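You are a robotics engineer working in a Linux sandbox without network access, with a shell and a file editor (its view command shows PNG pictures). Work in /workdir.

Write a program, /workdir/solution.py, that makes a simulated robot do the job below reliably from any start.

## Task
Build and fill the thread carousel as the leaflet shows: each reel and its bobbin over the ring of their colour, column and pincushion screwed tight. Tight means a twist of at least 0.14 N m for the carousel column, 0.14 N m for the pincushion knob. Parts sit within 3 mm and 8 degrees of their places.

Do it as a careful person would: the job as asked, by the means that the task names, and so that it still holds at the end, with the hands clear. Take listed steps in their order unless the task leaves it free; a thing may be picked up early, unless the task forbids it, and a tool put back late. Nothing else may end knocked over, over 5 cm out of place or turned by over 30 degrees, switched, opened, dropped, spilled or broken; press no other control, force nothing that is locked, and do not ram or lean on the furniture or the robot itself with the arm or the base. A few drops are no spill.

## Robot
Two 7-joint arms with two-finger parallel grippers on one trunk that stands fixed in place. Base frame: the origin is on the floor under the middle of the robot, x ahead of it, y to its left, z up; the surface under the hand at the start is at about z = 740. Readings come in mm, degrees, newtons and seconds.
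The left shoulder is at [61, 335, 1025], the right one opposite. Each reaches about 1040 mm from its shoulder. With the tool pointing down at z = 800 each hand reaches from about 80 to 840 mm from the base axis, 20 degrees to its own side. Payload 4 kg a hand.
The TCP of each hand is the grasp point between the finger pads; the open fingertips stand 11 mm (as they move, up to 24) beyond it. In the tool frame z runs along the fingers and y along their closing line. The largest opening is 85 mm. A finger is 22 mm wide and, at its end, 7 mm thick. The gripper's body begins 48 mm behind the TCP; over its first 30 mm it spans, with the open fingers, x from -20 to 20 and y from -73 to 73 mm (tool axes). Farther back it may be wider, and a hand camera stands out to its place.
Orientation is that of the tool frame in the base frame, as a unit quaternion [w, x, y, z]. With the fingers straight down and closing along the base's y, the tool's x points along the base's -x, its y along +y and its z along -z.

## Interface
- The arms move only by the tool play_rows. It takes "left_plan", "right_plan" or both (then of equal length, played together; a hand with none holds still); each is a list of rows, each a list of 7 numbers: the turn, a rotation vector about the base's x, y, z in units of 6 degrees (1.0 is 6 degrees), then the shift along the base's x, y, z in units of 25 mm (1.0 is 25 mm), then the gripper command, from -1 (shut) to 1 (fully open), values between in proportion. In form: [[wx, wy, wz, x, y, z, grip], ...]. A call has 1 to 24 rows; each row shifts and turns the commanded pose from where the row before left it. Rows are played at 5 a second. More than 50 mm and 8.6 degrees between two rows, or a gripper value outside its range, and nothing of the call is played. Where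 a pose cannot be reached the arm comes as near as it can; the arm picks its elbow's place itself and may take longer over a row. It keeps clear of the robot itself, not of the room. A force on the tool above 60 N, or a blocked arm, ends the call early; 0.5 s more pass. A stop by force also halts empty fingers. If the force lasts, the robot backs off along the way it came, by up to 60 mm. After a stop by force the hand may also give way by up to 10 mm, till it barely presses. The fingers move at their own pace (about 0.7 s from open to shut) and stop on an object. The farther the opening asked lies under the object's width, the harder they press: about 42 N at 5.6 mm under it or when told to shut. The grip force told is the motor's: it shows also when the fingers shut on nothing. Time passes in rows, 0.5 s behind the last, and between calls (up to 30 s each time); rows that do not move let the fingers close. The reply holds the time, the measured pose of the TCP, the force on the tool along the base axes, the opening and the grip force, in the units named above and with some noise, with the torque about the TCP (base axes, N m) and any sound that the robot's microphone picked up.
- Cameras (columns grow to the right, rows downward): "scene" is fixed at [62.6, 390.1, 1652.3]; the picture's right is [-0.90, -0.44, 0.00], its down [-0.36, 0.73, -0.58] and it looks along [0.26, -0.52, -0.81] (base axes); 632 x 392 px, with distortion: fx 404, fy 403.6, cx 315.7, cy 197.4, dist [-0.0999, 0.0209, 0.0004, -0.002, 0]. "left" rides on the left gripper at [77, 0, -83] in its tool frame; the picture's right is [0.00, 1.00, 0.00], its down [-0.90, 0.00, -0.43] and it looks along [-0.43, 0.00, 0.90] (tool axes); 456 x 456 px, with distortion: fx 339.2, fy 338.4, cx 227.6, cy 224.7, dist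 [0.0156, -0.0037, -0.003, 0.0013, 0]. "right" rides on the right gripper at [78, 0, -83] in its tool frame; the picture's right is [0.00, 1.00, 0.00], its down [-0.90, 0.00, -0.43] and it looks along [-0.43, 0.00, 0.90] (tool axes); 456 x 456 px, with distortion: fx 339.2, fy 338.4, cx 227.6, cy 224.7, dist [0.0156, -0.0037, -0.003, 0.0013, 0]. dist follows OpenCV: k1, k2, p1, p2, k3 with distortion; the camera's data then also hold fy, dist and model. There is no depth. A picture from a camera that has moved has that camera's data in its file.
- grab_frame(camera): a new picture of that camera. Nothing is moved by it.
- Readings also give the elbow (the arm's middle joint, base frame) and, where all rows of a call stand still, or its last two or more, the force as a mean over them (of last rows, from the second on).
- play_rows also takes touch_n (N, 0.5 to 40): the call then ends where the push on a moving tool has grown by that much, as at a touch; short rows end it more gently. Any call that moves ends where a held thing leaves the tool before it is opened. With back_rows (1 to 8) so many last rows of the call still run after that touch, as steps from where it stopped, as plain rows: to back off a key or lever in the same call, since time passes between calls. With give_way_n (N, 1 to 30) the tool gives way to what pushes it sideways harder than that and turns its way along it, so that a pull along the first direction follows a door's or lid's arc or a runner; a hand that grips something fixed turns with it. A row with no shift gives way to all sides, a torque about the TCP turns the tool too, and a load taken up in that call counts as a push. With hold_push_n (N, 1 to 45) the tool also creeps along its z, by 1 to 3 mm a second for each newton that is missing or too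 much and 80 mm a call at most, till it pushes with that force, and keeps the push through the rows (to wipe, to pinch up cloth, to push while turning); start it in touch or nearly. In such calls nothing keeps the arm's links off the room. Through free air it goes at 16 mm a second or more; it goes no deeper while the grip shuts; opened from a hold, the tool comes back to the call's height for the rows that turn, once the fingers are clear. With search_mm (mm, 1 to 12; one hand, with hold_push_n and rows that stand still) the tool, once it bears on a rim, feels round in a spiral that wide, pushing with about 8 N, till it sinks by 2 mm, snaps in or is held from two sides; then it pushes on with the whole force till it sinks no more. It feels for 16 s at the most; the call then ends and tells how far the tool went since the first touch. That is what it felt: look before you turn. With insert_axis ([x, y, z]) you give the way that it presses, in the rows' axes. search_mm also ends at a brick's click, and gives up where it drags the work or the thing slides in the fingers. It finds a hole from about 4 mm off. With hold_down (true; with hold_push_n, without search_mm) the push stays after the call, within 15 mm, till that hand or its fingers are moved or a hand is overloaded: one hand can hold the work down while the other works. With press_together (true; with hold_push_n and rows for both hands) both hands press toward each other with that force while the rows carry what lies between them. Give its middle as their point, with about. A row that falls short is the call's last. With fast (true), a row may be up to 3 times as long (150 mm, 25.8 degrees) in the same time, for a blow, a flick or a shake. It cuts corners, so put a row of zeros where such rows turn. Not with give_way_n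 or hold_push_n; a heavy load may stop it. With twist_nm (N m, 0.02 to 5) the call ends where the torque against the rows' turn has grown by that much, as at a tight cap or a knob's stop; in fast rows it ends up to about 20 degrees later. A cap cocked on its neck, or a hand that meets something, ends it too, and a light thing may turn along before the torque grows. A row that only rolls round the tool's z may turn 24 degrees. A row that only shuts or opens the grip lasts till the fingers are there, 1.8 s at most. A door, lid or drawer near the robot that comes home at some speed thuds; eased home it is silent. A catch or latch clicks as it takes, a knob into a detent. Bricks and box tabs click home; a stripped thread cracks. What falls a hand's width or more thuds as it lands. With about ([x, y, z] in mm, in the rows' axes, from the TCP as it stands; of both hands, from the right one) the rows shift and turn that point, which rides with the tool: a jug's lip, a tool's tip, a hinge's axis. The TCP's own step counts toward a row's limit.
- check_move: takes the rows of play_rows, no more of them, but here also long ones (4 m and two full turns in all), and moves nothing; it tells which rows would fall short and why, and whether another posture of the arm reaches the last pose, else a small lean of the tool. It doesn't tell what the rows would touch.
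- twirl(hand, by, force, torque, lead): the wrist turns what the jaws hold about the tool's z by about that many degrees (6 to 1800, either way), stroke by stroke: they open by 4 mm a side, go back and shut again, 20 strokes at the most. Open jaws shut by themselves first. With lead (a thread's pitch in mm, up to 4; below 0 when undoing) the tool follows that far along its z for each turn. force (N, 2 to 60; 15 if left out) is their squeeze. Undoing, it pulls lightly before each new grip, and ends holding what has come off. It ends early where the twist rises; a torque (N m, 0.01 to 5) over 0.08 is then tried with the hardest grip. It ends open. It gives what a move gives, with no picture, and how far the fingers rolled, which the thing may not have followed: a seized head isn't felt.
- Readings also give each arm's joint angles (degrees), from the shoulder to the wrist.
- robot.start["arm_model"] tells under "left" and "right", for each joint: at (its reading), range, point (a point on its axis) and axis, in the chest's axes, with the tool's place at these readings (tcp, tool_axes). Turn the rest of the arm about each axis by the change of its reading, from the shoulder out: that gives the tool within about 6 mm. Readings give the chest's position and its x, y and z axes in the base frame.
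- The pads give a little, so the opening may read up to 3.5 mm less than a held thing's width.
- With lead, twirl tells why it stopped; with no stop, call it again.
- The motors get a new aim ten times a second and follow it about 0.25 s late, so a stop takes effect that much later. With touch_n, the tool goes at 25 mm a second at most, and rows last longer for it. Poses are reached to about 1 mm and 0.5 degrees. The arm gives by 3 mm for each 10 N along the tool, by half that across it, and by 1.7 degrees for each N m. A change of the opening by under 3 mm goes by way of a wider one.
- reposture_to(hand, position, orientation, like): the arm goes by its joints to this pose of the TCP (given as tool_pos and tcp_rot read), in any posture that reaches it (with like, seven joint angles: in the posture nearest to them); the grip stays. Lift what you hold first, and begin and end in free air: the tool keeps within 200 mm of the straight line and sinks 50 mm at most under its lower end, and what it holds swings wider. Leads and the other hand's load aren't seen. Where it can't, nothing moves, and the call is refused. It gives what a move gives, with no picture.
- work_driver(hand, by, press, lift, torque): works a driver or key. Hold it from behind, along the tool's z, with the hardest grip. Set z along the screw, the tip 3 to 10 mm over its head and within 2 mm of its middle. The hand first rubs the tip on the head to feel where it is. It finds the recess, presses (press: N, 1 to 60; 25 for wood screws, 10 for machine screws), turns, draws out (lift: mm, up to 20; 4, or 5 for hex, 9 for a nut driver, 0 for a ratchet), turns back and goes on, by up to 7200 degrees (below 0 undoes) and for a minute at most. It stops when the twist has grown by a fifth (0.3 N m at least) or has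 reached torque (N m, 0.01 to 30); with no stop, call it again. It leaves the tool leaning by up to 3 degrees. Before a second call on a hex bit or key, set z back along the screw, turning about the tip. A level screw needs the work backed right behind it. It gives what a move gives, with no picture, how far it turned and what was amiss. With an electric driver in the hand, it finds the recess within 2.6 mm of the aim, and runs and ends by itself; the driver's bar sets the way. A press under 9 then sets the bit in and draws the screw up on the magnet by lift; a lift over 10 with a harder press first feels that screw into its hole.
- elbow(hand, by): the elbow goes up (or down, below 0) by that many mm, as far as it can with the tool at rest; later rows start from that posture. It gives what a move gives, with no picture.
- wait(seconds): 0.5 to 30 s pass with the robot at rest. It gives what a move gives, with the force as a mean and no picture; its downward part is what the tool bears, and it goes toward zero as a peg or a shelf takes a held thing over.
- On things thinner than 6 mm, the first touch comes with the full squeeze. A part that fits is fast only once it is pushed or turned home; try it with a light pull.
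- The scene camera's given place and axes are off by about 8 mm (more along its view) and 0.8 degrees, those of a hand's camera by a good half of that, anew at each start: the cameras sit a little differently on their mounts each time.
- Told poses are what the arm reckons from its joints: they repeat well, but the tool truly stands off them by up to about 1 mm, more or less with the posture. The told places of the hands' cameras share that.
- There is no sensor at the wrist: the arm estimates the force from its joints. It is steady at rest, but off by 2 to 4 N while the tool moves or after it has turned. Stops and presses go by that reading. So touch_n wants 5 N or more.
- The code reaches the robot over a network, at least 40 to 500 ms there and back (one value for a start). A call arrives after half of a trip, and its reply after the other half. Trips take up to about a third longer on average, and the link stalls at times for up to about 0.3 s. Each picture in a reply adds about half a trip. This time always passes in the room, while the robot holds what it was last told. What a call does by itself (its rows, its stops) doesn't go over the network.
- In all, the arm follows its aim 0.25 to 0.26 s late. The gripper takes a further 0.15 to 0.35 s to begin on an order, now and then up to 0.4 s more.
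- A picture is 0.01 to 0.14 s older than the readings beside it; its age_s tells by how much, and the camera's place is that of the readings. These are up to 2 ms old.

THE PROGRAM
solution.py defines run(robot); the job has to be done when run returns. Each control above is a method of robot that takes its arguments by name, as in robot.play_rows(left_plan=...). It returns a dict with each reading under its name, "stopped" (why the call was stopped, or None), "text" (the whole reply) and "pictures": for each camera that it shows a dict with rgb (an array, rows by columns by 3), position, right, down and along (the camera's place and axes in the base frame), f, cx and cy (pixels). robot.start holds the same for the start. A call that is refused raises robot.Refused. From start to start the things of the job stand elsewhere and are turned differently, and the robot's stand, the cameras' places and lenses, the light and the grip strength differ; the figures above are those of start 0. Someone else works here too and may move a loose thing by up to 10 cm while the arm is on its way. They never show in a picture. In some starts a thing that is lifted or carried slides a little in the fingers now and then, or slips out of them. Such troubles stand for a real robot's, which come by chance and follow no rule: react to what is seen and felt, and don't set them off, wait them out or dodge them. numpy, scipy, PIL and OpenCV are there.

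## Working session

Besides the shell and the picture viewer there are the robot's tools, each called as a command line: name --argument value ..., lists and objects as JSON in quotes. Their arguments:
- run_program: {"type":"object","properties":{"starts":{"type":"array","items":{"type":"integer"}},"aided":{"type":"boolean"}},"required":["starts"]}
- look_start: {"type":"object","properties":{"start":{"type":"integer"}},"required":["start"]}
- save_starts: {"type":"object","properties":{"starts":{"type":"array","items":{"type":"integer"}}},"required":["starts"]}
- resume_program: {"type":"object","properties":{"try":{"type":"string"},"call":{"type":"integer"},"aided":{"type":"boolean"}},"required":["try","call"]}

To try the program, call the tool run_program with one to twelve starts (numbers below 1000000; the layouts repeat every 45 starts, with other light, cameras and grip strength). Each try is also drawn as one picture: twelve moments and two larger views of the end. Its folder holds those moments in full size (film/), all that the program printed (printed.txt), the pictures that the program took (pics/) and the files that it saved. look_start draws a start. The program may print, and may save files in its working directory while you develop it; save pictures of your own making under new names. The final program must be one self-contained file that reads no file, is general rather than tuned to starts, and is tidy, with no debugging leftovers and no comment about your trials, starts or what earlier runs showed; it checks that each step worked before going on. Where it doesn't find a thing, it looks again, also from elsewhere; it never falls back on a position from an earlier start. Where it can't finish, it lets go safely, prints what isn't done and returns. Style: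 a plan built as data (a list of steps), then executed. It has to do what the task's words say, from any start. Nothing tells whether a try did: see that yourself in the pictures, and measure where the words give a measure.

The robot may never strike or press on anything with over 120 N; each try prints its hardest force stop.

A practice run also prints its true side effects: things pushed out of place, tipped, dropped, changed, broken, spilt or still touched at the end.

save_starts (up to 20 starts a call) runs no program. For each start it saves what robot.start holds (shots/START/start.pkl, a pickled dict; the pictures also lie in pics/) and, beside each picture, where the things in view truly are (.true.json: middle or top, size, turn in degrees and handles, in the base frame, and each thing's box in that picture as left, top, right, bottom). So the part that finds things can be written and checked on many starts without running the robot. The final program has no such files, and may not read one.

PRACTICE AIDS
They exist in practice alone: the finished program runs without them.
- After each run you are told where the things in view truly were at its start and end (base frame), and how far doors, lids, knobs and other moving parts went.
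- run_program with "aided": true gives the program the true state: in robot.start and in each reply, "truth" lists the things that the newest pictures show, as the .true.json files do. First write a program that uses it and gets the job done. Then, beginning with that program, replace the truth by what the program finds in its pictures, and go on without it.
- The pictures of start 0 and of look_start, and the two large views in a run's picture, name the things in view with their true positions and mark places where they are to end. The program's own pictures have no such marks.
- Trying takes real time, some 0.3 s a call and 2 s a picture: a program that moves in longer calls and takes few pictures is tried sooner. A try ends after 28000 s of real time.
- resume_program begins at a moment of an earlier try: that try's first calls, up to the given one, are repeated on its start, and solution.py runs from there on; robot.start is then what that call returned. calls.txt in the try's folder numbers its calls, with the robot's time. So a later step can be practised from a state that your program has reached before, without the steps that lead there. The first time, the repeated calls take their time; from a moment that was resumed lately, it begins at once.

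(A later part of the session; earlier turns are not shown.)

```bash
cd /workdir && cat src/c_bench.py src/d_arm.py
```

```text
# ---------------------------------------------------------------- the table and what stands on it

CELL = 3.0
CELLS = grid(np.arange(170, 950, CELL), np.arange(-640, 640, CELL), [0]).reshape(260, -1, 3)
DECKS = {"mat": MAT, "rack": 16, "foot": 20, "large tier": 14, "small tier": 8}  # flat tops that things may lie on
SEEN, DOUBTFUL, SURE = 0.5, 0.75, 0.85  # the scores at which a match counts, is trusted, and ends the search


def cell_of(points):
    index = np.clip((points[..., :2] - CELLS[0, 0, :2]) / CELL + 0.5, 0, np.subtract(CELLS.shape[:2], 1)).astype(int)
    return index[..., 0], index[..., 1]


class Bench:
    """What is known of the table: the mats, the things on it, the leaflet, and where others' things lie.

    The bounds round the leaflet and others' things are drawn wide; `leeway` takes them back, and lets the
    fingers work closer, for a part that is hemmed in. `decoys` are matches for the part that proved false.
    """

    def __init__(self):
        self.mats, self.things = [], []
        self.leaflet, self.leeway, self.decoys = None, 0, []
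        self.foreign = np.zeros(CELLS.shape[:2])
        self.mounds = np.zeros(CELLS.shape[:2])

    def of_kind(self, kind, colour=None):
        return [t for t in self.things if t.kind == kind and colour in (None, t.colour)]

    def besides(self, *things):
        return [t for t in self.things if t not in things]

    @property
    def rack(self):
        return self.of_kind("rack")[0]

    def over_rack(self, point):
        return self.rack.distance(np.r_[point[:2], self.rack.middle[2]]) < 5

    def in_rack(self, thing):
        return thing.kind == "peg" and thing.tilt < 20 and self.over_rack(thing.t)

    def floors(self, spot, reach, without=None):
        """The heights that the ground may have within reach of a spot."""
        ring = np.r_[spot[:2], 0] + reach * toward(np.arange(0, 360, 30))
        heights = np.full(len(ring), TABLE)
        for deck in self.mats + self.besides(without):
            if deck.kind in DECKS and deck.tilt < 3:
                top = deck.t[2] + DECKS[deck.kind]
                heights = np.where(deck.distance(ring + (top - 4) * UP) < 0, np.maximum(heights, top), heights)
        return list(np.unique(heights.round(1)))

    def widen(self):
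        self.leeway = min(self.leeway + 8, 32)

    @property
    def play(self):
        """By how much the fingers open beyond a thing's width."""
        return max(8 - self.leeway / 4, 3)

    def strike_off(self, thing):
        """Note that a thing is not where it was thought to be."""
        self.decoys.append(thing.at(thing.R, thing.t))
        self.things.remove(thing)

    def credit(self, match, views):
        """A match's score, marked down if only one view bears it out, or if it has proved false before."""
        backers = sum(score(match, [view], self.things) > SEEN - 0.1 for view in views)
        refuted = any(decoy.distance(match.skin).min() < 2 for decoy in self.decoys)
        return match.score - 0.2 * (backers < 2) - 0.25 * refuted

    def vacant(self, point):
        return (self.foreign[cell_of(point)] <= self.leeway and self.before_leaflet(point) > 8
                and all(t.distance(point) > 2 for t in self.things))

    def settle(self, match, thing):
        """Let a match for a thing rest on what is under it; mark it down if it floats, or sinks into something."""
        skin = match.skin
        gap = min(skin[:, 2].min() - TABLE, *(t.distance(skin).min() for t in self.mats + self.besides(thing)))
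        return match.at(match.R, match.t - np.clip(gap, 0, 3) * UP, match.score - 0.25 * ramp(abs(gap), 2.5, 8))

    def mark_foreign(self, area, margin, height):
        """Keep out of an area, and above a mound that rises from `margin` outside its rim."""
        inset = CELL * (cv2.distanceTransform(area, cv2.DIST_L2, 3) - cv2.distanceTransform(1 - area, cv2.DIST_L2, 3))
        self.foreign = np.maximum(self.foreign, inset)
        self.mounds = np.maximum(self.mounds, TABLE + np.minimum(1.5 * (inset + margin), height))

    def over_mounds(self, points):
        return (points[..., 2] - self.mounds[cell_of(points)]) / 1.8 + self.leeway

    def before_leaflet(self, points):
        """The distance of points from the leaning leaflet; below 0 behind it."""
        foot, facing = self.leaflet
        q = points - foot
        beside = np.maximum(abs(q @ np.cross(UP, facing)) - 300, 0)
        front = q @ facing * np.cos(np.radians(25)) + q[..., 2] * np.sin(np.radians(25))
        return np.max([front, np.where(beside > 0, beside, front), q[..., 2] - 300], 0) + self.leeway


class Plan:
    """The views' colours laid out as seen from above, at one height."""

    def __init__(self, views, height, others=()):
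        self.points = (CELLS + height * UP).reshape(-1, 3)
        self.layers = [(view, np.flatnonzero(view.shows(self.points, others))) for view in views]

    def hide(self, thing):
        self.layers = [(view, cells[view.sees_past(self.points[cells], [thing])]) for view, cells in self.layers]

    @property
    def cover(self):
        cells = np.concatenate([cells for _, cells in self.layers])
        return np.bincount(cells, minlength=len(self.points)).reshape(CELLS.shape[:2])

    def of(self, paint):
        total = np.zeros(len(self.points))
        for view, cells in self.layers:
            total[cells] += sample(view.paints[paint], view.project(self.points[cells]))
        return (total.reshape(CELLS.shape[:2]) / np.maximum(self.cover, 1)).astype(np.float32)

    def spots(self, paint, radius, count):
        """The middles of the clearest patches of this colour and size, on bare ground."""
        def blur(image, size):
            return cv2.GaussianBlur(image, (0, 0), size / CELL)
        colour, seen = self.of(paint), (self.cover > 0).astype(np.float32)
        bare = blur(self.of("bare"), radius + 12) / (blur(seen, radius + 12) + 0.01)
        strength = (blur(colour, 0.55 * radius) - blur(colour, 1.4 * radius)) * ramp(bare, 0.15, 0.45)
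        peak = (strength == cv2.dilate(strength, np.ones((7, 7)))) & (strength > 0.01)
        return CELLS[peak][np.argsort(-strength[peak])][:count]


def teal_patches(views):
    """The outlines, on the table, of the patches that may be mats; the largest first."""
    teal = cv2.morphologyEx((Plan(views, TABLE + MAT).of("teal") > 0.45).astype(np.uint8), cv2.MORPH_OPEN,
                            np.ones((4, 4)))
    contours = sorted(cv2.findContours(teal, cv2.RETR_EXTERNAL, cv2.CHAIN_APPROX_NONE)[0], key=cv2.contourArea)
    return [CELLS[c[:, 0, 1], c[:, 0, 0]] for c in contours[::-1] if cv2.contourArea(c) * CELL ** 2 > 3000]


def find_block(kind, spot, height, views, others, span):
    trials = (best_move(Thing(kind, None, turn(yaw * UP), np.r_[spot[:2], height]), views, others,
                        level_moves(span, 3)) for yaw in np.arange(-14, 15, 2))
    return refine(best_of(trials), views, others, (5, 5, 0.3, 0.02, 0.02, 5), reaches=(5, 3, 2))


def find_leaflet(views, rack):
    """The leaflet's lower edge, behind the rack: a straight line with brighter paper beyond it."""
    best = (-np.inf, None, None)
    for yaw in np.arange(-12, 12.1, 1):
        facing = -toward(yaw)
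        lines = grid(np.arange(60, 230, 2), np.arange(-190, 150, 10), [0]) @ turn(yaw * UP).T
        points = lines + np.r_[rack.t[:2], TABLE]
        steps, counts = np.zeros(len(points)), np.zeros(len(points))
        for view in views:
            shown = view.shows(points)
            paper, ground = (sample(view.rgb, view.project(points[shown] + d * facing)).min(1) + 5 for d in (-2, 4))
            steps[shown] += np.clip(np.log(paper / ground), -0.5, 0.5)
            counts[shown] += 1
        scores = (steps / np.maximum(counts, 1)).reshape(85, -1).mean(1)
        if scores.max() > best[0]:
            best = (scores.max(), np.r_[rack.t[:2], TABLE] - facing * (60 + 2 * scores.argmax()), facing)
    return best[1:]


def find_cloth(plan):
    """The area that the yellow cloth covers."""
    yellow = cv2.morphologyEx((plan.of("yellow") > 0.3).astype(np.uint8), cv2.MORPH_CLOSE, np.ones((3, 3)))
    core = cv2.morphologyEx(yellow, cv2.MORPH_OPEN, cv2.getStructuringElement(cv2.MORPH_ELLIPSE, (9, 9)))
    count, labels, stats, _ = cv2.connectedComponentsWithStats(core)
    if count < 2:
        return core
    heap = (labels == 1 + stats[1:, cv2.CC_STAT_AREA].argmax()).astype(np.uint8)
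    for _ in range(5):
        heap |= cv2.dilate(heap, np.ones((3, 3))) & yellow
    return heap | cv2.dilate(heap, np.ones((41, 21))) & (plan.cover == 0)


def find_next_table(plan, rack):
    """The area from where, beyond the rack, the ground turns to wood."""
    share = plan.of("wood").sum(0) / ((plan.cover > 0).sum(0) + 20)
    edge = CELLS[0, (share > 0.4) & (CELLS[0, :, 1] < rack.t[1]), 1].max(initial=-np.inf)
    return (CELLS[..., 1] <= edge).astype(np.uint8)


def rough_poses(bench, thing, spot, views, span, keep):
    """The few resting poses near a spot that suit the views best."""
    others, pixel = bench.besides(thing), 1 / max(view.scale(spot) for view in views)
    floors = bench.floors(spot, max(thing.size, span) + 8, thing)
    moves = level_moves(span, max(1.5 * pixel, span / 10))
    trials = ranked(best_move(pose, views, others, moves, plain=True)
                    for pose in rest_poses(thing, spot, floors, thing.shape.tilts))
    chosen = trials[:keep] + [t for t in trials[keep:] if t.tilt < 1][:1]
    if thing.shape.long:
        lying = [t for t in chosen if t.tilt > 85]
        lying += [t.swung(180 * UP) for t in lying if not thing.shape.reversible]
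        chosen = [t for t in chosen if t.tilt < 85]
        chosen += [best_move(t, views, others, np.arange(-60, 60)[:, None] * t.axis) for t in lying]
    return [best_move(trial, views, others, level_moves(2 * pixel, pixel), plain=True) for trial in chosen]


def locate(bench, thing, spot, views, span, keep=3):
    """The resting pose near a spot that suits the views best."""
    others, results = bench.besides(thing), []
    for trial in rough_poses(bench, thing, spot, views, span, keep):
        trial = best_spin(trial, views, others)
        if abs(wrap(trial.tilt, 90)) < 1:
            results.append(refine(trial, views, others, ON_LEVEL))
            results[-1].score += 0.02
        if 1 < trial.tilt < 179:
            results.append(refine(trial, views, others, (5, 5, 1.5, 8, 8, 10)))
    return best_of(bench.settle(match, thing) for match in results)


def second_look(bench, thing, matches, views):
    """The best of the matches; or, if that is doubtful, a better one near by in which the thing leans on something."""
    others, matches = bench.besides(thing), ranked(matches)
    best, long = matches[0], thing.shape.long
    for k in range(3):
        if not matches or matches[0].score < 0.2 or best.score > DOUBTFUL and not (long and k == 0 and best.tilt > 20):
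            break
        match = matches[0]
        matches = [other for other in matches if norm(other.middle - match.middle) > thing.size]
        near = best_views(views, match.middle, others, 3)
        if len(near) > 1:
            poses = tumble(match, near, others) if not long else (
                lift_off(t, near, others) for t in rough_poses(bench, thing, match.middle, near, 14, 4) if t.tilt > 85)
            leaning = best_of([best, *(bench.settle(pose, thing) for pose in poses)])
            best = leaning if leaning.score > best.score + (0.02 if long else 0.06) else best
    return best


def find_loose(bench, thing, views, plan):
    """Matches for a loose thing, on the table and the mats, where no other thing is known to be."""
    paint = thing.colour or {"white": "speck"}.get(thing.shape.paint, thing.shape.paint)
    spots = plan.spots(paint, max(thing.shape.radius, 8), 60) + (TABLE + 10) * UP
    return matches_at(bench, thing, itertools.islice(filter(bench.vacant, spots), 8), views, 10 + thing.size / 4, 3)


def matches_at(bench, thing, spots, views, span, keep):
    for spot in spots:
        near = best_views(views, spot, bench.things, 3)
        if near:
            match = locate(bench, thing, spot, near, span, keep)
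            if bench.vacant(match.middle):
                yield match


def find_pegs(rack, views, others):
    """The best match for a peg in each of the rack's holes."""
    pegs = [Thing("peg", None, np.eye(3), rack.t + rack.R[:, 1] * y) for y in (90, 30, -30, -90)]
    for peg in pegs:
        near = best_views(views, peg.point(70), others, 3)
        if near:
            peg.take_pose(best_lean(peg, peg.t, near, others, 4))
    return pegs


def follow_rack(bench, views):
    """Find the rack anew if it has been shifted, with the pegs that stand in it."""
    rack = bench.rack
    usual = track(rack, views, bench.besides(rack), 4, ON_LEVEL).score
    if usual < DOUBTFUL:
        found = best_of(find_block("rack", rack.t + shift, rack.t[2], views, (), 25) for shift in level_moves(100, 50))
        if found.score > max(usual + 0.1, SEEN):
            for peg in filter(bench.in_rack, bench.things):
                peg.take_pose(carried_along(peg, rack, found))
            rack.take_pose(found)


LOOSE = [("foot", None), ("large tier", None), ("small tier", None), ("column", None),
         *(("reel", c) for c in COLOURS), ("knob", None), *(("bobbin", c) for c in COLOURS), ("washer", None),
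         *[("thimble", None)] * 3]


def read_bench(views):
    """All that these views of the whole table show."""
    bench, patches = Bench(), teal_patches(views)[:2]
    if not patches:
        raise Mishap("the mats are not to be found")
    for patch in patches:
        spot = (patch.min(0) + patch.max(0)) / 2
        bench.mats.append(find_block("mat", spot, TABLE, views, (), 30))
    brown = Plan(views, TABLE + MAT + 16).of("brown")
    bar = cv2.blur(brown, (73, 9)) - cv2.blur(brown, (73, 27))
    bar *= np.min([mat.distance(CELLS + (TABLE + 4) * UP) for mat in bench.mats], 0) < 0
    rack = find_block("rack", CELLS.reshape(-1, 3)[bar.argmax()], TABLE + MAT, views, (), 15)
    bench.leaflet = find_leaflet(views, rack)
    bench.things = [rack]
    bench.things += find_pegs(rack, views, [rack])
    plan = Plan(views, TABLE + 16, bench.things)
    bench.mark_foreign(find_next_table(plan, rack), -40, 130)
    for kind, colour in LOOSE:
        found = Thing(kind, colour, np.eye(3), np.zeros(3))
        for match in find_loose(bench, found, views, plan):
            found = best_of([found, match])
            if found.score > SURE:
                break
        if found.score > SEEN:
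            bench.things.append(found)
            plan.hide(found)
        if kind == "knob":
            bench.mark_foreign(find_cloth(plan), 10, 100)
    return bench


# ---------------------------------------------------------------- the arms
# A pose is six numbers: the TCP's place, the tool's lean from straight down (a turn about the base's
# x and y), and the compass direction in which its camera stands out.

SHOULDERS = {"left": np.array([61.0, 335, 1025]), "right": np.array([61.0, -335, 1025])}
UPPER_ARM, FOREARM, HAND = 420.8, 314.4, 309.0
SHORTEST, LONGEST = 250.0, 724.0  # from the shoulder to the wrist
DOWN = np.diag([1.0, -1, -1])
RISE = np.array([0, 0, 1.0, 0, 0, 0])
ROLL = np.array([0, 0, 0, 0, 0, 1.0])
WIDE = 85.0


def axes_of(poses):
    return turn(poses[..., 3:] * [1, 1, 0]) @ turn(poses[..., 3:] * UP) @ DOWN


def eye_of(pose):
    return pose[:3] + axes_of(pose) @ CAMERA_PLACE


def pose_of(R, t, hand):
    back = -R[..., 2]
    lean = unit(np.cross(UP, back)) * angle_between(back, UP)[..., None]
    heading = bearing(t + HAND * back - SHOULDERS[hand])
    compass = heading + wrap(bearing((turn(-lean) @ R)[..., 0]) - heading)
    return np.concatenate([t, lean[..., :2], compass[..., None]], -1)


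def strain(poses, hand):
    """A cost that grows as the joints come near their ends, with the elbow up; infinite beyond them."""
    _, y, z = np.moveaxis(axes_of(poses), -1, 0)
    wrist = poses[..., :3] - HAND * z - SHOULDERS[hand]
    span, out, hinge = norm(wrist), unit(wrist), unit(np.cross(UP, wrist))
    along = np.minimum((UPPER_ARM ** 2 - FOREARM ** 2 + span ** 2) / (2 * span), UPPER_ARM)[..., None]
    forearm = wrist - along * out - np.sqrt(UPPER_ARM ** 2 - along ** 2) * np.cross(out, hinge)
    knuckle, bend = unit(np.cross(forearm, z)), angle_between(forearm, z)
    swing = poses[..., 5] - bearing(wrist)
    roll = np.degrees(np.arctan2((np.cross(knuckle, y) * z).sum(-1), -(knuckle * y).sum(-1)))
    roll = np.maximum(abs(swing + wrap(roll - swing)), abs(swing))
    beside = np.maximum(abs(wrist[..., 1] + SHOULDERS[hand][1]) - abs(SHOULDERS[hand][1]), 0)
    from_trunk = np.hypot(norm(wrist[..., ::2]), beside)
    near = np.array([ramp(span, 685, LONGEST), ramp(span, 290, SHORTEST), ramp(bend, 98, 113), ramp(bend, 24, 10),
                     ramp(angle_between(hinge, knuckle), 70, 120), ramp(roll, 115, 160), ramp(from_trunk, 260, 170)])
    return np.where(near.max(0) < 1, 3 * (near ** 2).sum(0) + (roll / 160) ** 2, np.inf)


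def within_reach(poses, hand):
    """The poses, shifted toward or away from the shoulder as far as the arm's length asks."""
    wrist = poses[:, :3] - HAND * axes_of(poses)[..., 2] - SHOULDERS[hand]
    wanted = np.sqrt(np.maximum(np.clip(norm(wrist), SHORTEST, LONGEST) ** 2 - wrist[:, 2] ** 2, 1))
    return poses + np.pad(unit(wrist[:, :2]) * wanted[:, None] - wrist[:, :2], ((0, 0), (0, 4)))


def line(start, goal, step, swing=7.5):
    """Poses on a straight way, the start left out."""
    change = goal - start
    count = int(max(norm(change[:3]) / step, (norm(change[3:5]) + abs(change[5])) / swing)) + 1
    return np.linspace(start, goal, count + 1)[1:]


def through(marks, step):
    """Poses on a way from mark to mark, the first left out."""
    return np.vstack([line(a, b, step) for a, b in zip(marks, marks[1:]) if norm(a - b) > 0.01] or marks[-1:])


class Arm:
    """One arm with its gripper and camera.

    `load` is the thing that it holds, in tool axes, and `source` the grasp by which it takes it.
    """

    def __init__(self, robot, hand):
        self.robot, self.hand = robot, hand
        self.home = np.array([330, 1.5 * SHOULDERS[hand][1], 1040, 0, 0, 0])
        self.opening, self.load, self.source, self.camera = WIDE, None, None, None
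        self.refused = []
        self.read(robot.start)

    def read(self, reply):
        self.R = Rotation.from_quat(np.roll(reply[f"{self.hand}_tcp_rot"], -1)).as_matrix()
        self.t = np.array(reply[f"{self.hand}_tool_pos"], float)
        self.pose = pose_of(self.R, self.t, self.hand)
        self.gap, self.squeeze = reply[f"{self.hand}_finger_gap"], reply[f"{self.hand}_grasp_force"]
        return reply

    @property
    def carried(self):
        return self.load.placed_by(self.R, self.t)

    def holds(self, thing):
        return abs(self.gap - thing.shape.grip[0] + 1) < 4 and self.squeeze > 4

    def pose_for(self, axis, underside):
        """The pose that brings the held thing's underside to a point, with its axis as given."""
        R = aligning(self.carried.axis, axis) @ self.R
        return pose_of(R, underside - R @ self.load.t, self.hand)

    def rows(self, way):
        poses = np.vstack([self.pose, way])
        R = axes_of(poses)
        grip = np.full(len(way), np.clip(2 * self.opening / WIDE - 1, -1, 1))
        return np.c_[turn_of(R[1:] @ R[:-1].transpose(0, 2, 1)) / 6, np.diff(poses[:, :3], axis=0) / 25, grip].tolist()

    def can_follow(self, way):
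        some = np.unique(np.linspace(len(way) - 1, 0, 16).astype(int))
        return "fall short" not in self.robot.check_move(**{f"{self.hand}_plan": self.rows(way[some])})["text"]

    def play(self, way, **options):
        """Follow the poses; tell why the arm stopped, if it did."""
        for first in range(0, len(way), 24):
            reply = self.read(self.robot.play_rows(**{f"{self.hand}_plan": self.rows(way[first:first + 24])},
                                                   **options))
            if self.load and not self.holds(self.load):
                raise Mishap(f"the {self.load} slipped out of the fingers")
            if reply["stopped"]:
                return reply["stopped"]
        return None

    def follow(self, way):
        stopped = self.play(way)
        if stopped or norm(self.t - way[-1, :3]) > 6 or norm(self.pose[3:] - way[-1, 3:]) > 4:
            self.refused.append(way[-1])
            raise Mishap(f"the {self.hand} hand did not get where it should")

    def feel_toward(self, goal, force):
        """Go gently toward a pose; tell whether something was touched on the way."""
        return bool(self.play(line(self.pose, goal, 5), touch_n=force))

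    def press(self, way, force, **options):
        self.play(way, hold_push_n=force, insert_axis=[0, 0, -1], **options)

    def set_fingers(self, opening):
        self.opening = float(np.clip(opening, 0, WIDE))
        self.read(self.robot.play_rows(**{f"{self.hand}_plan": self.rows(self.pose[None])}))

    def open_wide(self):
        if self.opening < WIDE:
            self.set_fingers(WIDE)

    def go_home(self):
        """Take the plain posture, elbow up, clear of the work."""
        self.read(self.robot.reposture_to(hand=self.hand, position=self.home[:3].tolist(), orientation=[0, 1, 0, 0],
                                          like=[0, 25, -20, 85, 10, 72, -20]))

    def look(self):
        view = View(self.robot.grab_frame(camera=self.hand)["pictures"][self.hand], self.t, self.gap)
        return self.develop(view) if self.camera else view

    def develop(self, view):
        error, white = self.camera
        view.mount(error)
        view.read_colours(white)
        return view

    def check_load(self, views):
        """See whether the held thing has slid or swung between the pads, and if so, how it sits now."""
        views, pads = [view.from_tool() for view in views], 12 * UP
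        firm = refine(self.load, views, (), (0.8, 0.5, 0.4, 0.4, 0.8, 3), reaches=(2, 1.5))
        moves = grid(np.arange(-9, 10), [0], np.arange(-8, 15))
        swung = (self.load.seen_from(np.eye(3), pads).placed_by(turn([0, a, 0]), pads) for a in range(-24, 25, 3))
        slid = refine(best_of(best_move(trial, views, (), moves) for trial in swung), views, (),
                      (3, 0.5, 3, 0.4, 5, 3))
        moved = norm(slid.middle - self.load.middle) > 3 or angle_between(slid.axis, self.load.axis) > 5
        if moved and slid.score > max(firm.score + 0.05, SEEN):
            self.load = slid
```

```bash
cd /workdir && cat src/e_planner.py
```

```text
# ---------------------------------------------------------------- ways to hold things and to get about

SPINS = np.arange(0, 360, 15.0)
LEANS = (0, 7, 14, 22, 30, 40, 50, 58, 66, 74, 90, 115, 125, 180)
BODY = np.array([[(30, -13, -114), (98, 13, -90)], [(62, -13, -90), (98, 13, -83)],
                 [(-56, -25, -118), (-31, 25, -82)], [(35, -45, -165), (80, 45, -135)]])
Hold = namedtuple("Hold", "cost lean R t")  # the tool's pose in the frame of the thing that it holds
Grasp = namedtuple("Grasp", "cost pose thing")
Transfer = namedtuple("Transfer", "cost arm pick place")


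@functools.lru_cache(None)
def hand_points(gap):
    """Points on the hand and the wrist, in tool axes, and the room that each wants to spare."""
    sets = []
    for (low, high), spare in zip([*gripper_boxes(gap), *BODY], [0, 0, 1, 1, 3] * 2 + [3] + [4] * len(BODY)):
        points = grid(*(np.linspace(a, b, int((b - a) / (5 + 2.5 * spare)) + 2) for a, b in zip(low, high)))
        sets.append((points[((points == low) | (points == high)).any(1)], spare))
    angle, back = grid(np.arange(0, 360, 30), np.arange(100, 370, 18)).T
    sets.append((np.where(back < 250, 38, 46)[:, None] * toward(angle) - back[:, None] * UP, 6))
    return np.vstack([p for p, _ in sets]), np.concatenate([np.full(len(p), spare) for p, spare in sets])


class Space:
    """The room among the things on the bench. Those in `under` may be grazed, like the table."""

    def __init__(self, bench, things, under=()):
        self.bench, self.under = bench, [*bench.mats, *under]
        self.things = [t for t in things if t not in under]
        self.middles = np.array([t.middle for t in self.things])
        self.reaches = np.array([t.size + 25 for t in self.things])

    def above_ground(self, points):
        return min(points[:, 2].min() - TABLE, *(t.distance(points).min() for t in self.under))

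    def room(self, points, spare):
        least = (np.minimum(self.bench.before_leaflet(points) - 5, self.bench.over_mounds(points)) - spare).min()
        near = cdist(self.middles, points) < self.reaches[:, None]
        for i in np.flatnonzero(near.any(1)):
            least = min(least, (self.things[i].distance(points[near[i]]) - spare[near[i]]).min())
        return least

    def clear(self, poses, cloud, margin):
        placed = (cloud[0] @ R.T + pose[:3] for R, pose in zip(axes_of(poses), poses))
        return all(self.room(points, cloud[1]) > margin and self.above_ground(points) > margin for points in placed)

    def crowding(self, pose, thing):
        """A cost for how close the hand comes to other things as it sinks onto this one."""
        width, play = thing.shape.grip[0], self.bench.play
        points, spare = hand_points(width + play)
        points = (points + (fingertips(width) - fingertips(width + play)) * UP) @ axes_of(pose).T + pose[:3]
        if self.above_ground(points) < 0.5 - min(self.bench.leeway, 24) / 12 or thing.distance(points).min() < 0.5:
            return np.inf
        room = min(self.room(points + rise * UP, spare) for rise in (0, 22, 45))
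        return np.inf if room < -3 else max(8 - room, 0) ** 2 / 12 + 4 * max(1.5 - room, 0)


def space_round(bench, thing, without):
    others = bench.besides(without)
    skin = thing.skin
    beneath = skin[skin[:, 2] < skin[:, 2].min() + 1.5] - 3 * UP
    return Space(bench, others, [t for t in others if t.distance(beneath).min() < -0.7])


@functools.lru_cache(None)
def ways_to_hold(kind):
    """The ways for the pads to lie along a thing's axis, the surest first."""
    shape = SHAPES[kind]
    width, low, high = shape.grip
    tip, stretch, found = fingertips(width), np.linspace(low, high, 60)[:, None] * UP, []
    heights = np.linspace(low + 3.7, high - 0.7, int(np.clip((high - low) / 3, 1, 7)))
    for lean in sorted({sign * lean for lean in LEANS for sign in (1, -1)} - {-180}):
        R = turn([0, lean, 0]) @ DOWN
        insets = (2.7,) if abs(wrap(lean, 180)) < 35 else (2.3, 7, 12)
        for height, inset, aside in itertools.product(heights, insets, (0, -4, 4, -7.5, 7.5)):
            t = height * UP - R @ (aside, 0, tip - inset)
            x, _, z = ((stretch - t) @ R).T
            touched = (abs(x) < 10) & (z < tip) & (z > tip - 32)
            share = touched.mean() * (high - low) / min(high - low, 24)
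            if share > 0.2 and shape.bodies[0].distance(hand_points(width + 6)[0] @ R.T + t).min() > 0.5:
                cost = 6 * max(1 - share, 0) ** 2 + (x[touched].mean() / 7) ** 2 + min(abs(lean) / 18, 3) ** 2
                found.append(Hold(cost + 0.01 * (high - height), abs(lean), R, t))
    return sorted(found, key=lambda hold: hold.cost)


def shunned(arm, poses):
    """A cost for poses like those that the arm could not take."""
    return sum(15 * ((norm(poses[:, :2] - pose[:2]) < 40) & (norm(poses[:, 3:] - pose[3:]) < 20))
               for pose in arm.refused)


def best_grasp(arm, choices, hold, spins, rise, bound):
    """The cheapest pose with this hold on one of the choices, each a thing with the space round it."""
    best = Grasp(bound, None, None)
    for thing, space in choices:
        frames = thing.R @ turn(spins[:, None] * UP)
        R, t = frames @ hold.R, thing.t + frames @ hold.t
        tips = t + R[..., 2] * fingertips(thing.shape.grip[0])
        low = tips[:, 2] - abs(R[:, 2, :2]) @ (11, thing.shape.grip[0] / 2 + 10)
        possible = (R[:, 2, 2] < (0.02 if thing.kind == "peg" else -0.26)) & (low > TABLE)
        if not possible.any():
            continue
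        poses = pose_of(R[possible], t[possible], arm.hand)
        costs = np.maximum(strain(poses, arm.hand), strain(poses + rise * RISE, arm.hand)) + shunned(arm, poses)
        costs += (norm(poses[:, 3:5]) / 40) ** 2 + np.minimum(norm(poses[:, 3:] - arm.pose[3:]), 60) / 150
        for cost, pose in sorted(zip(costs, poses), key=lambda option: option[0]):
            if cost >= best.cost:
                break
            best = min(best, Grasp(cost + space.crowding(pose, thing), pose, thing), key=lambda g: g.cost)
    return best


def best_transfer(bench, arms, thing, goals, rise, max_lean, keep_spin=False, in_place_of=None):
    """The cheapest way to take a thing and bring it to one of the goals. `arms` maps each arm to a cost."""
    ends = [thing, thing.about_middle(thing.R @ DOWN, thing.middle)] if thing.shape.reversible else [thing]
    sources = [(end, space_round(bench, end, in_place_of or thing)) for end in ends]
    targets = [(goal, space_round(bench, goal, in_place_of or thing)) for goal in goals]
    level = bearing(np.cross(UP, thing.axis) @ thing.R if thing.tilt > 4 else thing.R[0])
    steps = int(thing.shape.period // 15) if keep_spin else 1
    best = Transfer(60, None, None, None)
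    for hold, arm, first in itertools.product(ways_to_hold(thing.kind), arms, range(steps)):
        left = best.cost - hold.cost - arms[arm]
        if left > 0 and hold.lean <= max_lean:
            spins = SPINS[first::steps] + level
            picks = [best_grasp(arm, [source], hold, sign * spins, 50, left) for source, sign in zip(sources, (1, -1))]
            pick = min(picks, key=lambda grasp: grasp.cost)
            if pick.thing:
                place = best_grasp(arm, targets, hold, spins if keep_spin else SPINS, rise, left - pick.cost)
                if place.thing:
                    best = Transfer(hold.cost + arms[arm] + pick.cost + place.cost, arm, pick, place)
    return best if best.arm else None


def free_spots(bench, thing):
    """Places on flat ground, on and between the mats, with the most room round them."""
    corners = np.vstack([mat.t + grid([-110, 110], [-90, 90], [0]) @ mat.R.T for mat in bench.mats])
    spots = grid(*(np.arange(a, b, 20) for a, b in zip(corners.min(0)[:2], corners.max(0)[:2])), [TABLE + 15])
    spots = spots[[len(bench.floors(spot, thing.size + 20)) == 1 for spot in spots]]
    room = np.min([t.distance(spots) for t in bench.besides(thing)] + [TABLE - bench.mounds[cell_of(spots)]], 0)
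    worth = np.where(room > thing.size + 25, np.minimum(room, 130) - 0.15 * norm(spots - (430, 0, TABLE)), -np.inf)
    chosen = []
    while len(chosen) < 7 and worth.max() > -np.inf:
        chosen.append(spots[worth.argmax()])
        worth[norm(spots - chosen[-1]) < 80] = -np.inf
    return [np.r_[spot[:2], bench.floors(spot, 1)[0]] for spot in chosen]


def viewpoint(space, arm, point, compass, distance, other_eyes):
    """A pose that aims the camera at a point, from about that side and that distance, and not as other eyes do."""
    way = bearing(point - SHOULDERS[arm.hand])
    lean, heading, extra = grid([0, 12, 25, 38, -12, -25], SPINS + compass, [0, 35, 70]).T
    R = turn(-lean[:, None] * toward(way + 90)) @ turn(heading[:, None] * UP) @ DOWN
    eyes = point - (R @ CAMERA_AXES[:, 2]) * (distance + extra)[:, None]
    poses = pose_of(R, eyes - R @ CAMERA_PLACE, arm.hand)
    costs = strain(poses, arm.hand) + shunned(arm, poses) + abs(wrap(heading - compass)) / 25 + abs(lean) / 15
    costs += extra / 30 + 10 * (angle_between(eyes - point, UP) > 45)
    costs += sum(6 * ramp(angle_between(eyes - point, eye - point), 26, 12) for eye in other_eyes)
    for i in np.argsort(costs)[:np.isfinite(costs).sum()]:
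        if all(space.clear(poses[i:i + 1], hand_points(gap), 15) for gap in (WIDE, 45, 10)):
            return poses[i]
    raise Mishap(f"the {arm.hand} camera cannot be brought over {point[:2].round()}")


def cloud_of(arm):
    """Points on the hand and on what it holds, in tool axes, and the room that each wants to spare."""
    points, spare = hand_points(round(arm.opening))
    if not arm.load:
        return points, spare
    skin = np.vstack([body.skin[0] for body in arm.load.shape.bodies]) @ arm.load.R.T + arm.load.t
    return np.vstack([points, skin]), np.r_[spare, np.zeros(len(skin))]


def raised(pose, height, lean=1):
    return np.r_[pose[:2], height, lean * pose[3:5], pose[5]]


def route(space, arm, goal, possible):
    """The lowest possible way to a pose that has room to spare.

    It leads straight there; or up, across and down; or does so with the tool set upright for the crossing.
    """
    start, cloud = arm.pose, cloud_of(arm)
    low, high = sorted((start[2], goal[2]))
    leaning = [[raised(pose, max(z, pose[2])) for pose in (start, goal)] for z in np.arange(low, 1100, 15)]
    upright = [[start + lift * RISE, raised(start, z, 0), raised(goal, z, 0), goal + lift * RISE]
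               for lift in (20, 50, 90) for z in np.arange(high, 1100, 15)]
    for crossings in (leaning, upright):
        for marks in crossings:
            if space.clear(within_reach(np.vstack([marks[0], through(marks, 15)]), arm.hand), cloud, 14):
                way = through([start, *marks, goal], 30 if arm.load else 42)
                way = np.vstack([within_reach(way, arm.hand)[:-1], goal])
                if possible(way):
                    return way
                break
    arm.refused.append(goal)
    raise Mishap(f"there is no way for the {arm.hand} hand to {goal[:3].round()}")
```

```bash
cd /workdir && sed -n 1,300p src/f_job.py
```

```text
# ---------------------------------------------------------------- the job

TWIST = 0.28  # N m, for the column and the knob
PITCH = 1.25
ATTEMPTS, SWEEPS = 14, 4  # how often a part is tried, and how often the whole table is searched for it
AIMS = np.vstack([np.zeros((2, 3)), 1.3 * toward(np.arange(6) * 60), 2.6 * toward(np.arange(8) * 45)])  # round a hole
RIDERS = {"foot": (), "large tier": ("peg", "reel", "bobbin"), "small tier": ("thimble",)}  # what spins with each


class Step(namedtuple("Step", "kind label base seat entry twist", defaults=[0])):
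    """Fit a part to its `base`: its underside ends at `seat`, in the base's frame, and meets it `entry` higher."""

    @property
    def name(self):
        return f"{self.label} {self.kind}".strip()

    @property
    def home(self):
        """How far over its seat the part may stop and yet be rightly in."""
        return 8.5 if self.twist else 0.7 if self.kind == "peg" else 2.5

    @property
    def review(self):
        """The kinds of part that are looked over once this step is done."""
        return {"yellow peg": ("peg",), "yellow bobbin": ("reel", "bobbin"),
                "third thimble": ("reel", "bobbin", "thimble")}.get(self.name, ())

    @property
    def colour(self):
        return self.label if SHAPES[self.kind].paint == "own" else None


def make_plan():
    """The leaflet's steps, in their order. The foot stays where it stands."""
    return [Step("washer", "", "foot", 20 * UP, 48),
            Step("large tier", "", "foot", 24.6 * UP, 43.4),
            Step("column", "", "foot", 56 * UP, 12, TWIST),
            *(Step("peg", colour, "large tier", RING_RADIUS * toward(90 * k) + 3.4 * UP, 10.6)
              for k, colour in enumerate(COLOURS)),
            *(Step("reel", colour, f"{colour} peg", 10.6 * UP, 73.4) for colour in COLOURS),
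            *(Step("bobbin", colour, f"{colour} peg", 64.6 * UP, 19.4) for colour in COLOURS),
            Step("small tier", "", "column", 73.7 * UP, 44.3),
            Step("knob", "", "small tier", 33 * UP, 11.5, TWIST),
            *(Step("thimble", label, "small tier", (STUD_RADIUS + 0.7) * toward(120 * k) + 8 * UP, 15)
              for k, label in enumerate(("first", "second", "third")))]


def ready_pose(grasp):
    """The pose over a grasp in which the fingertips are well clear of the thing."""
    return grasp.pose + (grasp.thing.skin[:, 2].max() + 22 - grasp.pose[2] - 24 * axes_of(grasp.pose)[2, 2]) * RISE


def sight_gap(transfer, step):
    """How far over its base the held thing must hover for the camera to see past it; 0 if it never can."""
    pose, goal = transfer.place.pose, transfer.place.thing
    eye, radius = eye_of(pose) - goal.t, goal.shape.radius
    gap = 10 + (radius + (9 if "peg" in step.base else 3)) * eye[2] / max(norm(eye[:2]) - radius, 1)
    return gap if gap < 95 and norm(pose[3:5]) < 35 else 0


class Job:
    def __init__(self, robot):
        self.robot, self.bench = robot, Bench()
        self.arms = [Arm(robot, "right"), Arm(robot, "left")]
        self.troubles = (Mishap, robot.Refused)
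        self.rows = [(235, -8), (385, -8), (525, -8), (555, -26)]  # a hand's x and lean as it surveys the table
        self.mounted = {}
        self.carousel_in_doubt = False
        self.trail, self.sweeps = None, 0  # where the part in work was last for sure; searches of the table for it
        self.slants = itertools.cycle((0, 35, -35))  # so that a search does not repeat the views of the last

    # ------------------------------------------------------------ getting about

    @property
    def space(self):
        return Space(self.bench, self.bench.things)

    def travel(self, arm, pose):
        """Bring a hand to a pose through free air, with the other hand out of its way."""
        for other in self.arms:
            if other is not arm:
                self.park(other)
        arm.follow(route(self.space, arm, pose, arm.can_follow))

    def park(self, arm):
        if norm(arm.pose - arm.home) > 20:
            arm.play(route(self.space, arm, arm.home, lambda way: True))
            arm.go_home()

    def look_at(self, arm, point, compass, distance, other_eyes=()):
        self.travel(arm, viewpoint(self.space, arm, point, compass, distance, other_eyes))
        arm.open_wide()
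        return arm.look()

    def look_round(self, point, sides, distance):
        """Views of a point from the nearer hand; `sides` count from the way in which that arm reaches out."""
        arm, views = min(self.arms, key=lambda a: abs(norm((point - SHOULDERS[a.hand])[:2]) - 400)), []
        for side in sides:
            compass = bearing(point - SHOULDERS[arm.hand]) + side
            views.append(self.look_at(arm, point, compass, distance, [view.eye for view in views]))
        return views

    # ------------------------------------------------------------ finding things

    def sweep(self, arm, rows, shift=0):
        """Views from above of the arm's half of the table."""
        views, columns = [], np.sign(arm.home[1]) * np.array([390, 130])
        arm.open_wide()
        for k, (x, lean) in enumerate(rows):
            for y in columns[::(-1) ** k]:
                arm.play(line(arm.pose, np.array([min(x + shift, self.rows[-1][0]), y + shift, 977, 0, lean, 0]), 42))
                views.append(arm.look())
        return views

    def look_all_over(self, shift):
        views = []
        for arm in self.arms:
            self.park(arm)
        for arm in self.arms:
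            views += self.sweep(arm, self.rows, shift)
            arm.play(line(arm.pose, arm.home, 42))
        return views

    def survey(self):
        """Calibrate the cameras and find all that stands on the table."""
        views = []
        for arm in self.arms:
            arm.go_home()
        for arm in self.arms:
            seen = self.sweep(arm, self.rows[:3])
            arm.camera = calibrate(seen)
            views += [arm.develop(view) for view in seen]
            for patch in teal_patches(views)[:1]:
                far = max(patch[:, 0].max() - 25, patch[:, 0].min() + 225)
                self.rows[3] = (np.clip(far, 555, 715), self.rows[3][1])
            views += self.sweep(arm, self.rows[3:])
            arm.play(line(arm.pose, arm.home, 42))
        self.bench = read_bench(views)
        if sum((thing.kind, thing.colour) in LOOSE for thing in self.bench.things) < len(LOOSE):
            self.bench = read_bench(views + self.look_all_over(55))
        self.mounted["foot"] = self.part("foot")
        if self.mounted["foot"] not in self.bench.things:
            self.trail = self.mounted["foot"].middle
            self.search(self.mounted["foot"])

    def part(self, kind, colour=None):
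        """A loose part of this kind, the nearest to the table's middle. It may yet have to be found."""
        unseen = Thing(kind, colour, np.eye(3), (450, 0, TABLE))
        loose = [t for t in self.bench.of_kind(kind, colour) if t not in self.mounted.values()]
        return min(loose, key=lambda t: norm(t.t - unseen.t), default=unseen)

    def search(self, thing, step=None):
        """Look for a thing round where it was last known or thought to be, and then all over the table."""
        bench, slant = self.bench, next(self.slants)
        places = [self.trail] if norm((self.trail - thing.middle)[:2]) < 60 else [self.trail, thing.middle]
        views = [view for place in places
                 for view in self.look_round(np.r_[place[:2], TABLE + 15], (slant - 70, slant + 70), 270)]
        credit, found = self.best_match(thing, step, views)
        if credit < DOUBTFUL and self.sweeps < SWEEPS:
            self.sweeps += 1
            views += self.look_all_over(slant)
            credit, found = max((credit, found), self.best_match(thing, step, views), key=lambda match: match[0])
        if found.score < SEEN:
            bench.widen()
            raise Mishap(f"the {thing} is not to be found")
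        thing.take_pose(found)
        bench.things.append(thing)

    def best_match(self, thing, step, views):
        """The most credible match for a lost thing, and its credit: in a hole, on its base, or lying about."""
        bench, found = self.bench, [thing.at(thing.R, thing.t, 0)]
        if thing.kind == "peg":
            for peg in self.riders(self.disc):
                self.follow_peg(peg, views)
            if bench.over_rack(self.trail):
                follow_rack(bench, views)
                found += [peg for peg in find_pegs(bench.rack, views, bench.things) if bench.vacant(peg.middle)]
        if step:
            found.append(self.threaded(thing, step, best_views(views, self.seat(step).middle, [], 3), step.entry))
        loose = find_loose(bench, thing, views, Plan(views, TABLE + 16, bench.things))
        fallen = matches_at(bench, thing, self.trail * [1, 1, 0] + level_moves(40, 40) + (TABLE + 40) * UP, views, 22, 2)
        rated = []
        for match in itertools.chain(found, loose, fallen):
            rated.append((bench.credit(match, views), match))
            if rated[-1][0] > SURE + 0.1:
                return rated[-1]
        leaning = second_look(bench, thing, [match.at(match.R, match.t, credit) for credit, match in rated], views)
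        leaning.score = score(leaning, best_views(views, leaning.middle, bench.things, 3) or views, bench.things)
        return max(*rated, (bench.credit(leaning, views) - 0.06, leaning), key=lambda match: match[0])

    def threaded(self, thing, step, views, highest):
        """The best match for a thing that is on its base: at its seat, or stuck above it up to some height."""
        seat, others = self.seat(step), self.bench.besides(thing)
        if not views:
            return seat
        if thing.kind == "peg":
            return lean_in(seat, seat.t, views, others)

        def match(span, heights):
            trial = best_move(seat, views, others, grid(*[np.arange(-span, span + 1)] * 2, heights), plain=True)
            return refine(best_spin(trial, views, others), views, others, (1, 1, 0.3, 1, 1, 5))

        seated = match(4, [0])
        stuck = match(2, np.arange(4, highest + 2)) if highest > step.home else seated
        return stuck if stuck.score > seated.score + 0.1 else seated

    def update(self, thing, step, views, span):
        """Correct a thing's pose from close views, the last of which must still show it."""
        bench, others = self.bench, self.bench.besides(thing)
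        if bench.in_rack(thing):
            found = best_lean(thing, np.r_[thing.t[:2], bench.rack.t[2]], views, others, 5)
        else:
            slack = ON_LEVEL if abs(wrap(thing.tilt, 90)) < 0.3 else (3, 3, 0.5, 1, 1, 10)
            matches = [bench.settle(track(thing, views, others, span, slack), thing),
                       locate(bench, thing, thing.middle, views, span, keep=5)]
            if norm((thing.t - self.seat(step).t)[:2]) < 20:
                matches.append(self.threaded(thing, step, views, step.entry))
            found = second_look(bench, thing, matches, views)
        if found.score < SEEN or score(found, views[-1:], others) < SEEN - 0.1:
            bench.strike_off(thing)
            raise Mishap(f"the {thing} is not where it was")
        thing.take_pose(found)

    @property
    def disc(self):
        """The part by which the carousel's place and turn are best told."""
        return self.mounted.get("large tier", self.mounted["foot"])

    def riders(self, tier):
        return [thing for thing in self.mounted.values() if thing.kind in RIDERS[tier.kind]]

    def follow_tier(self, tier, views, start, angles, least):
        """Give the foot or a tier its new place and turn, and all that goes with it; tell whether it was seen."""
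        riders = self.riders(tier)
        found = track_spin(tier, riders, views, self.bench.besides(tier, *riders), start, angles)
        if found.score < least:
            return False
        for thing in self.mounted.values():
            if thing in riders:
                thing.take_pose(carried_along(thing, tier, found))
            elif tier is self.disc and thing is not tier:
                thing.take_pose(thing.at(thing.R, thing.t + (found.t - tier.t) * [1, 1, 0]))
        tier.take_pose(carried_along(tier, tier, found))
        return True

    def follow_peg(self, peg, views):
        found = lean_in(peg, peg.t, best_views(views, peg.middle, [], 3) or views, self.bench.besides(peg))
        if found.score > SEEN:
            peg.take_pose(found)

    def follow_carousel(self, views, step):
        """Bring the carousel, and above all the base of this step, up to date; tell whether it is where it was."""
        base, disc = self.mounted[step.base], self.disc
        start = best_move(disc, views, self.bench.besides(disc), level_moves(8, 0.7))
        seen = self.follow_tier(disc, views, start, np.arange(-21, 21.1, 1.75), SEEN - 0.05)
        own, *turned = (score(disc.swung(angle * UP), views, self.bench.besides(disc)) for angle in (0, 90, 180, 270))
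        seen = seen and own > max(turned) - 0.04
        others = self.bench.besides(base)
        if base.kind == "small tier":
            start = best_move(base, views, others, level_moves(3, 0.5))
            return self.follow_tier(base, views, start, np.arange(-60, 60, 4), SEEN - 0.05) or seen
        if base.kind == "peg":
            self.follow_peg(base, views)
        elif base.kind == "column":
            found = track(base, views, others, 3, (1, 1, 0.1, 0.3, 0.3, 8))
            if found.score > SEEN - 0.1:
                base.take_pose(found)
        return seen

    def insist_on_base(self, views, step):
        if not self.follow_carousel(views, step):
            self.carousel_in_doubt = True
            raise Mishap("the carousel is not where it was")

    def find_carousel(self):
        """Find the carousel anew, after it may have been shifted or spun."""
        disc, upper = self.disc, self.mounted.get("small tier")
        views = self.look_round(disc.t, np.add((-60, 60), next(self.slants)), 320)
        others = self.bench.besides(*self.mounted.values())
        start = best_of(best_move(disc.at(disc.R, disc.t + shift), views, others, level_moves(20, 2), plain=True)
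                        for shift in level_moves(120, 40))
        if not self.follow_tier(disc, views, start, np.arange(-180, 180, 3), SEEN - 0.1):
            raise Mishap("the carousel is not to be found")
        if upper:
            self.follow_tier(upper, views, upper, np.arange(-60, 60, 4), SEEN - 0.1)
        self.carousel_in_doubt = False

    # ------------------------------------------------------------ planning a step

    def seat(self, step):
        """The step's part as it should sit; the small tier with a stud toward the yellow ring."""
        base = self.mounted[step.base]
        spin = bearing(self.mounted["yellow peg"].t - base.t) if step.kind == "small tier" else 0
        return Thing(step.kind, step.colour, turn(spin * UP), base.t + base.R @ step.seat)

    def over_seat(self, thing, step):
        """How far over its seat a thing stands; infinite unless it is upright and in line with the seat."""
        offset = thing.t - self.seat(step).t
```

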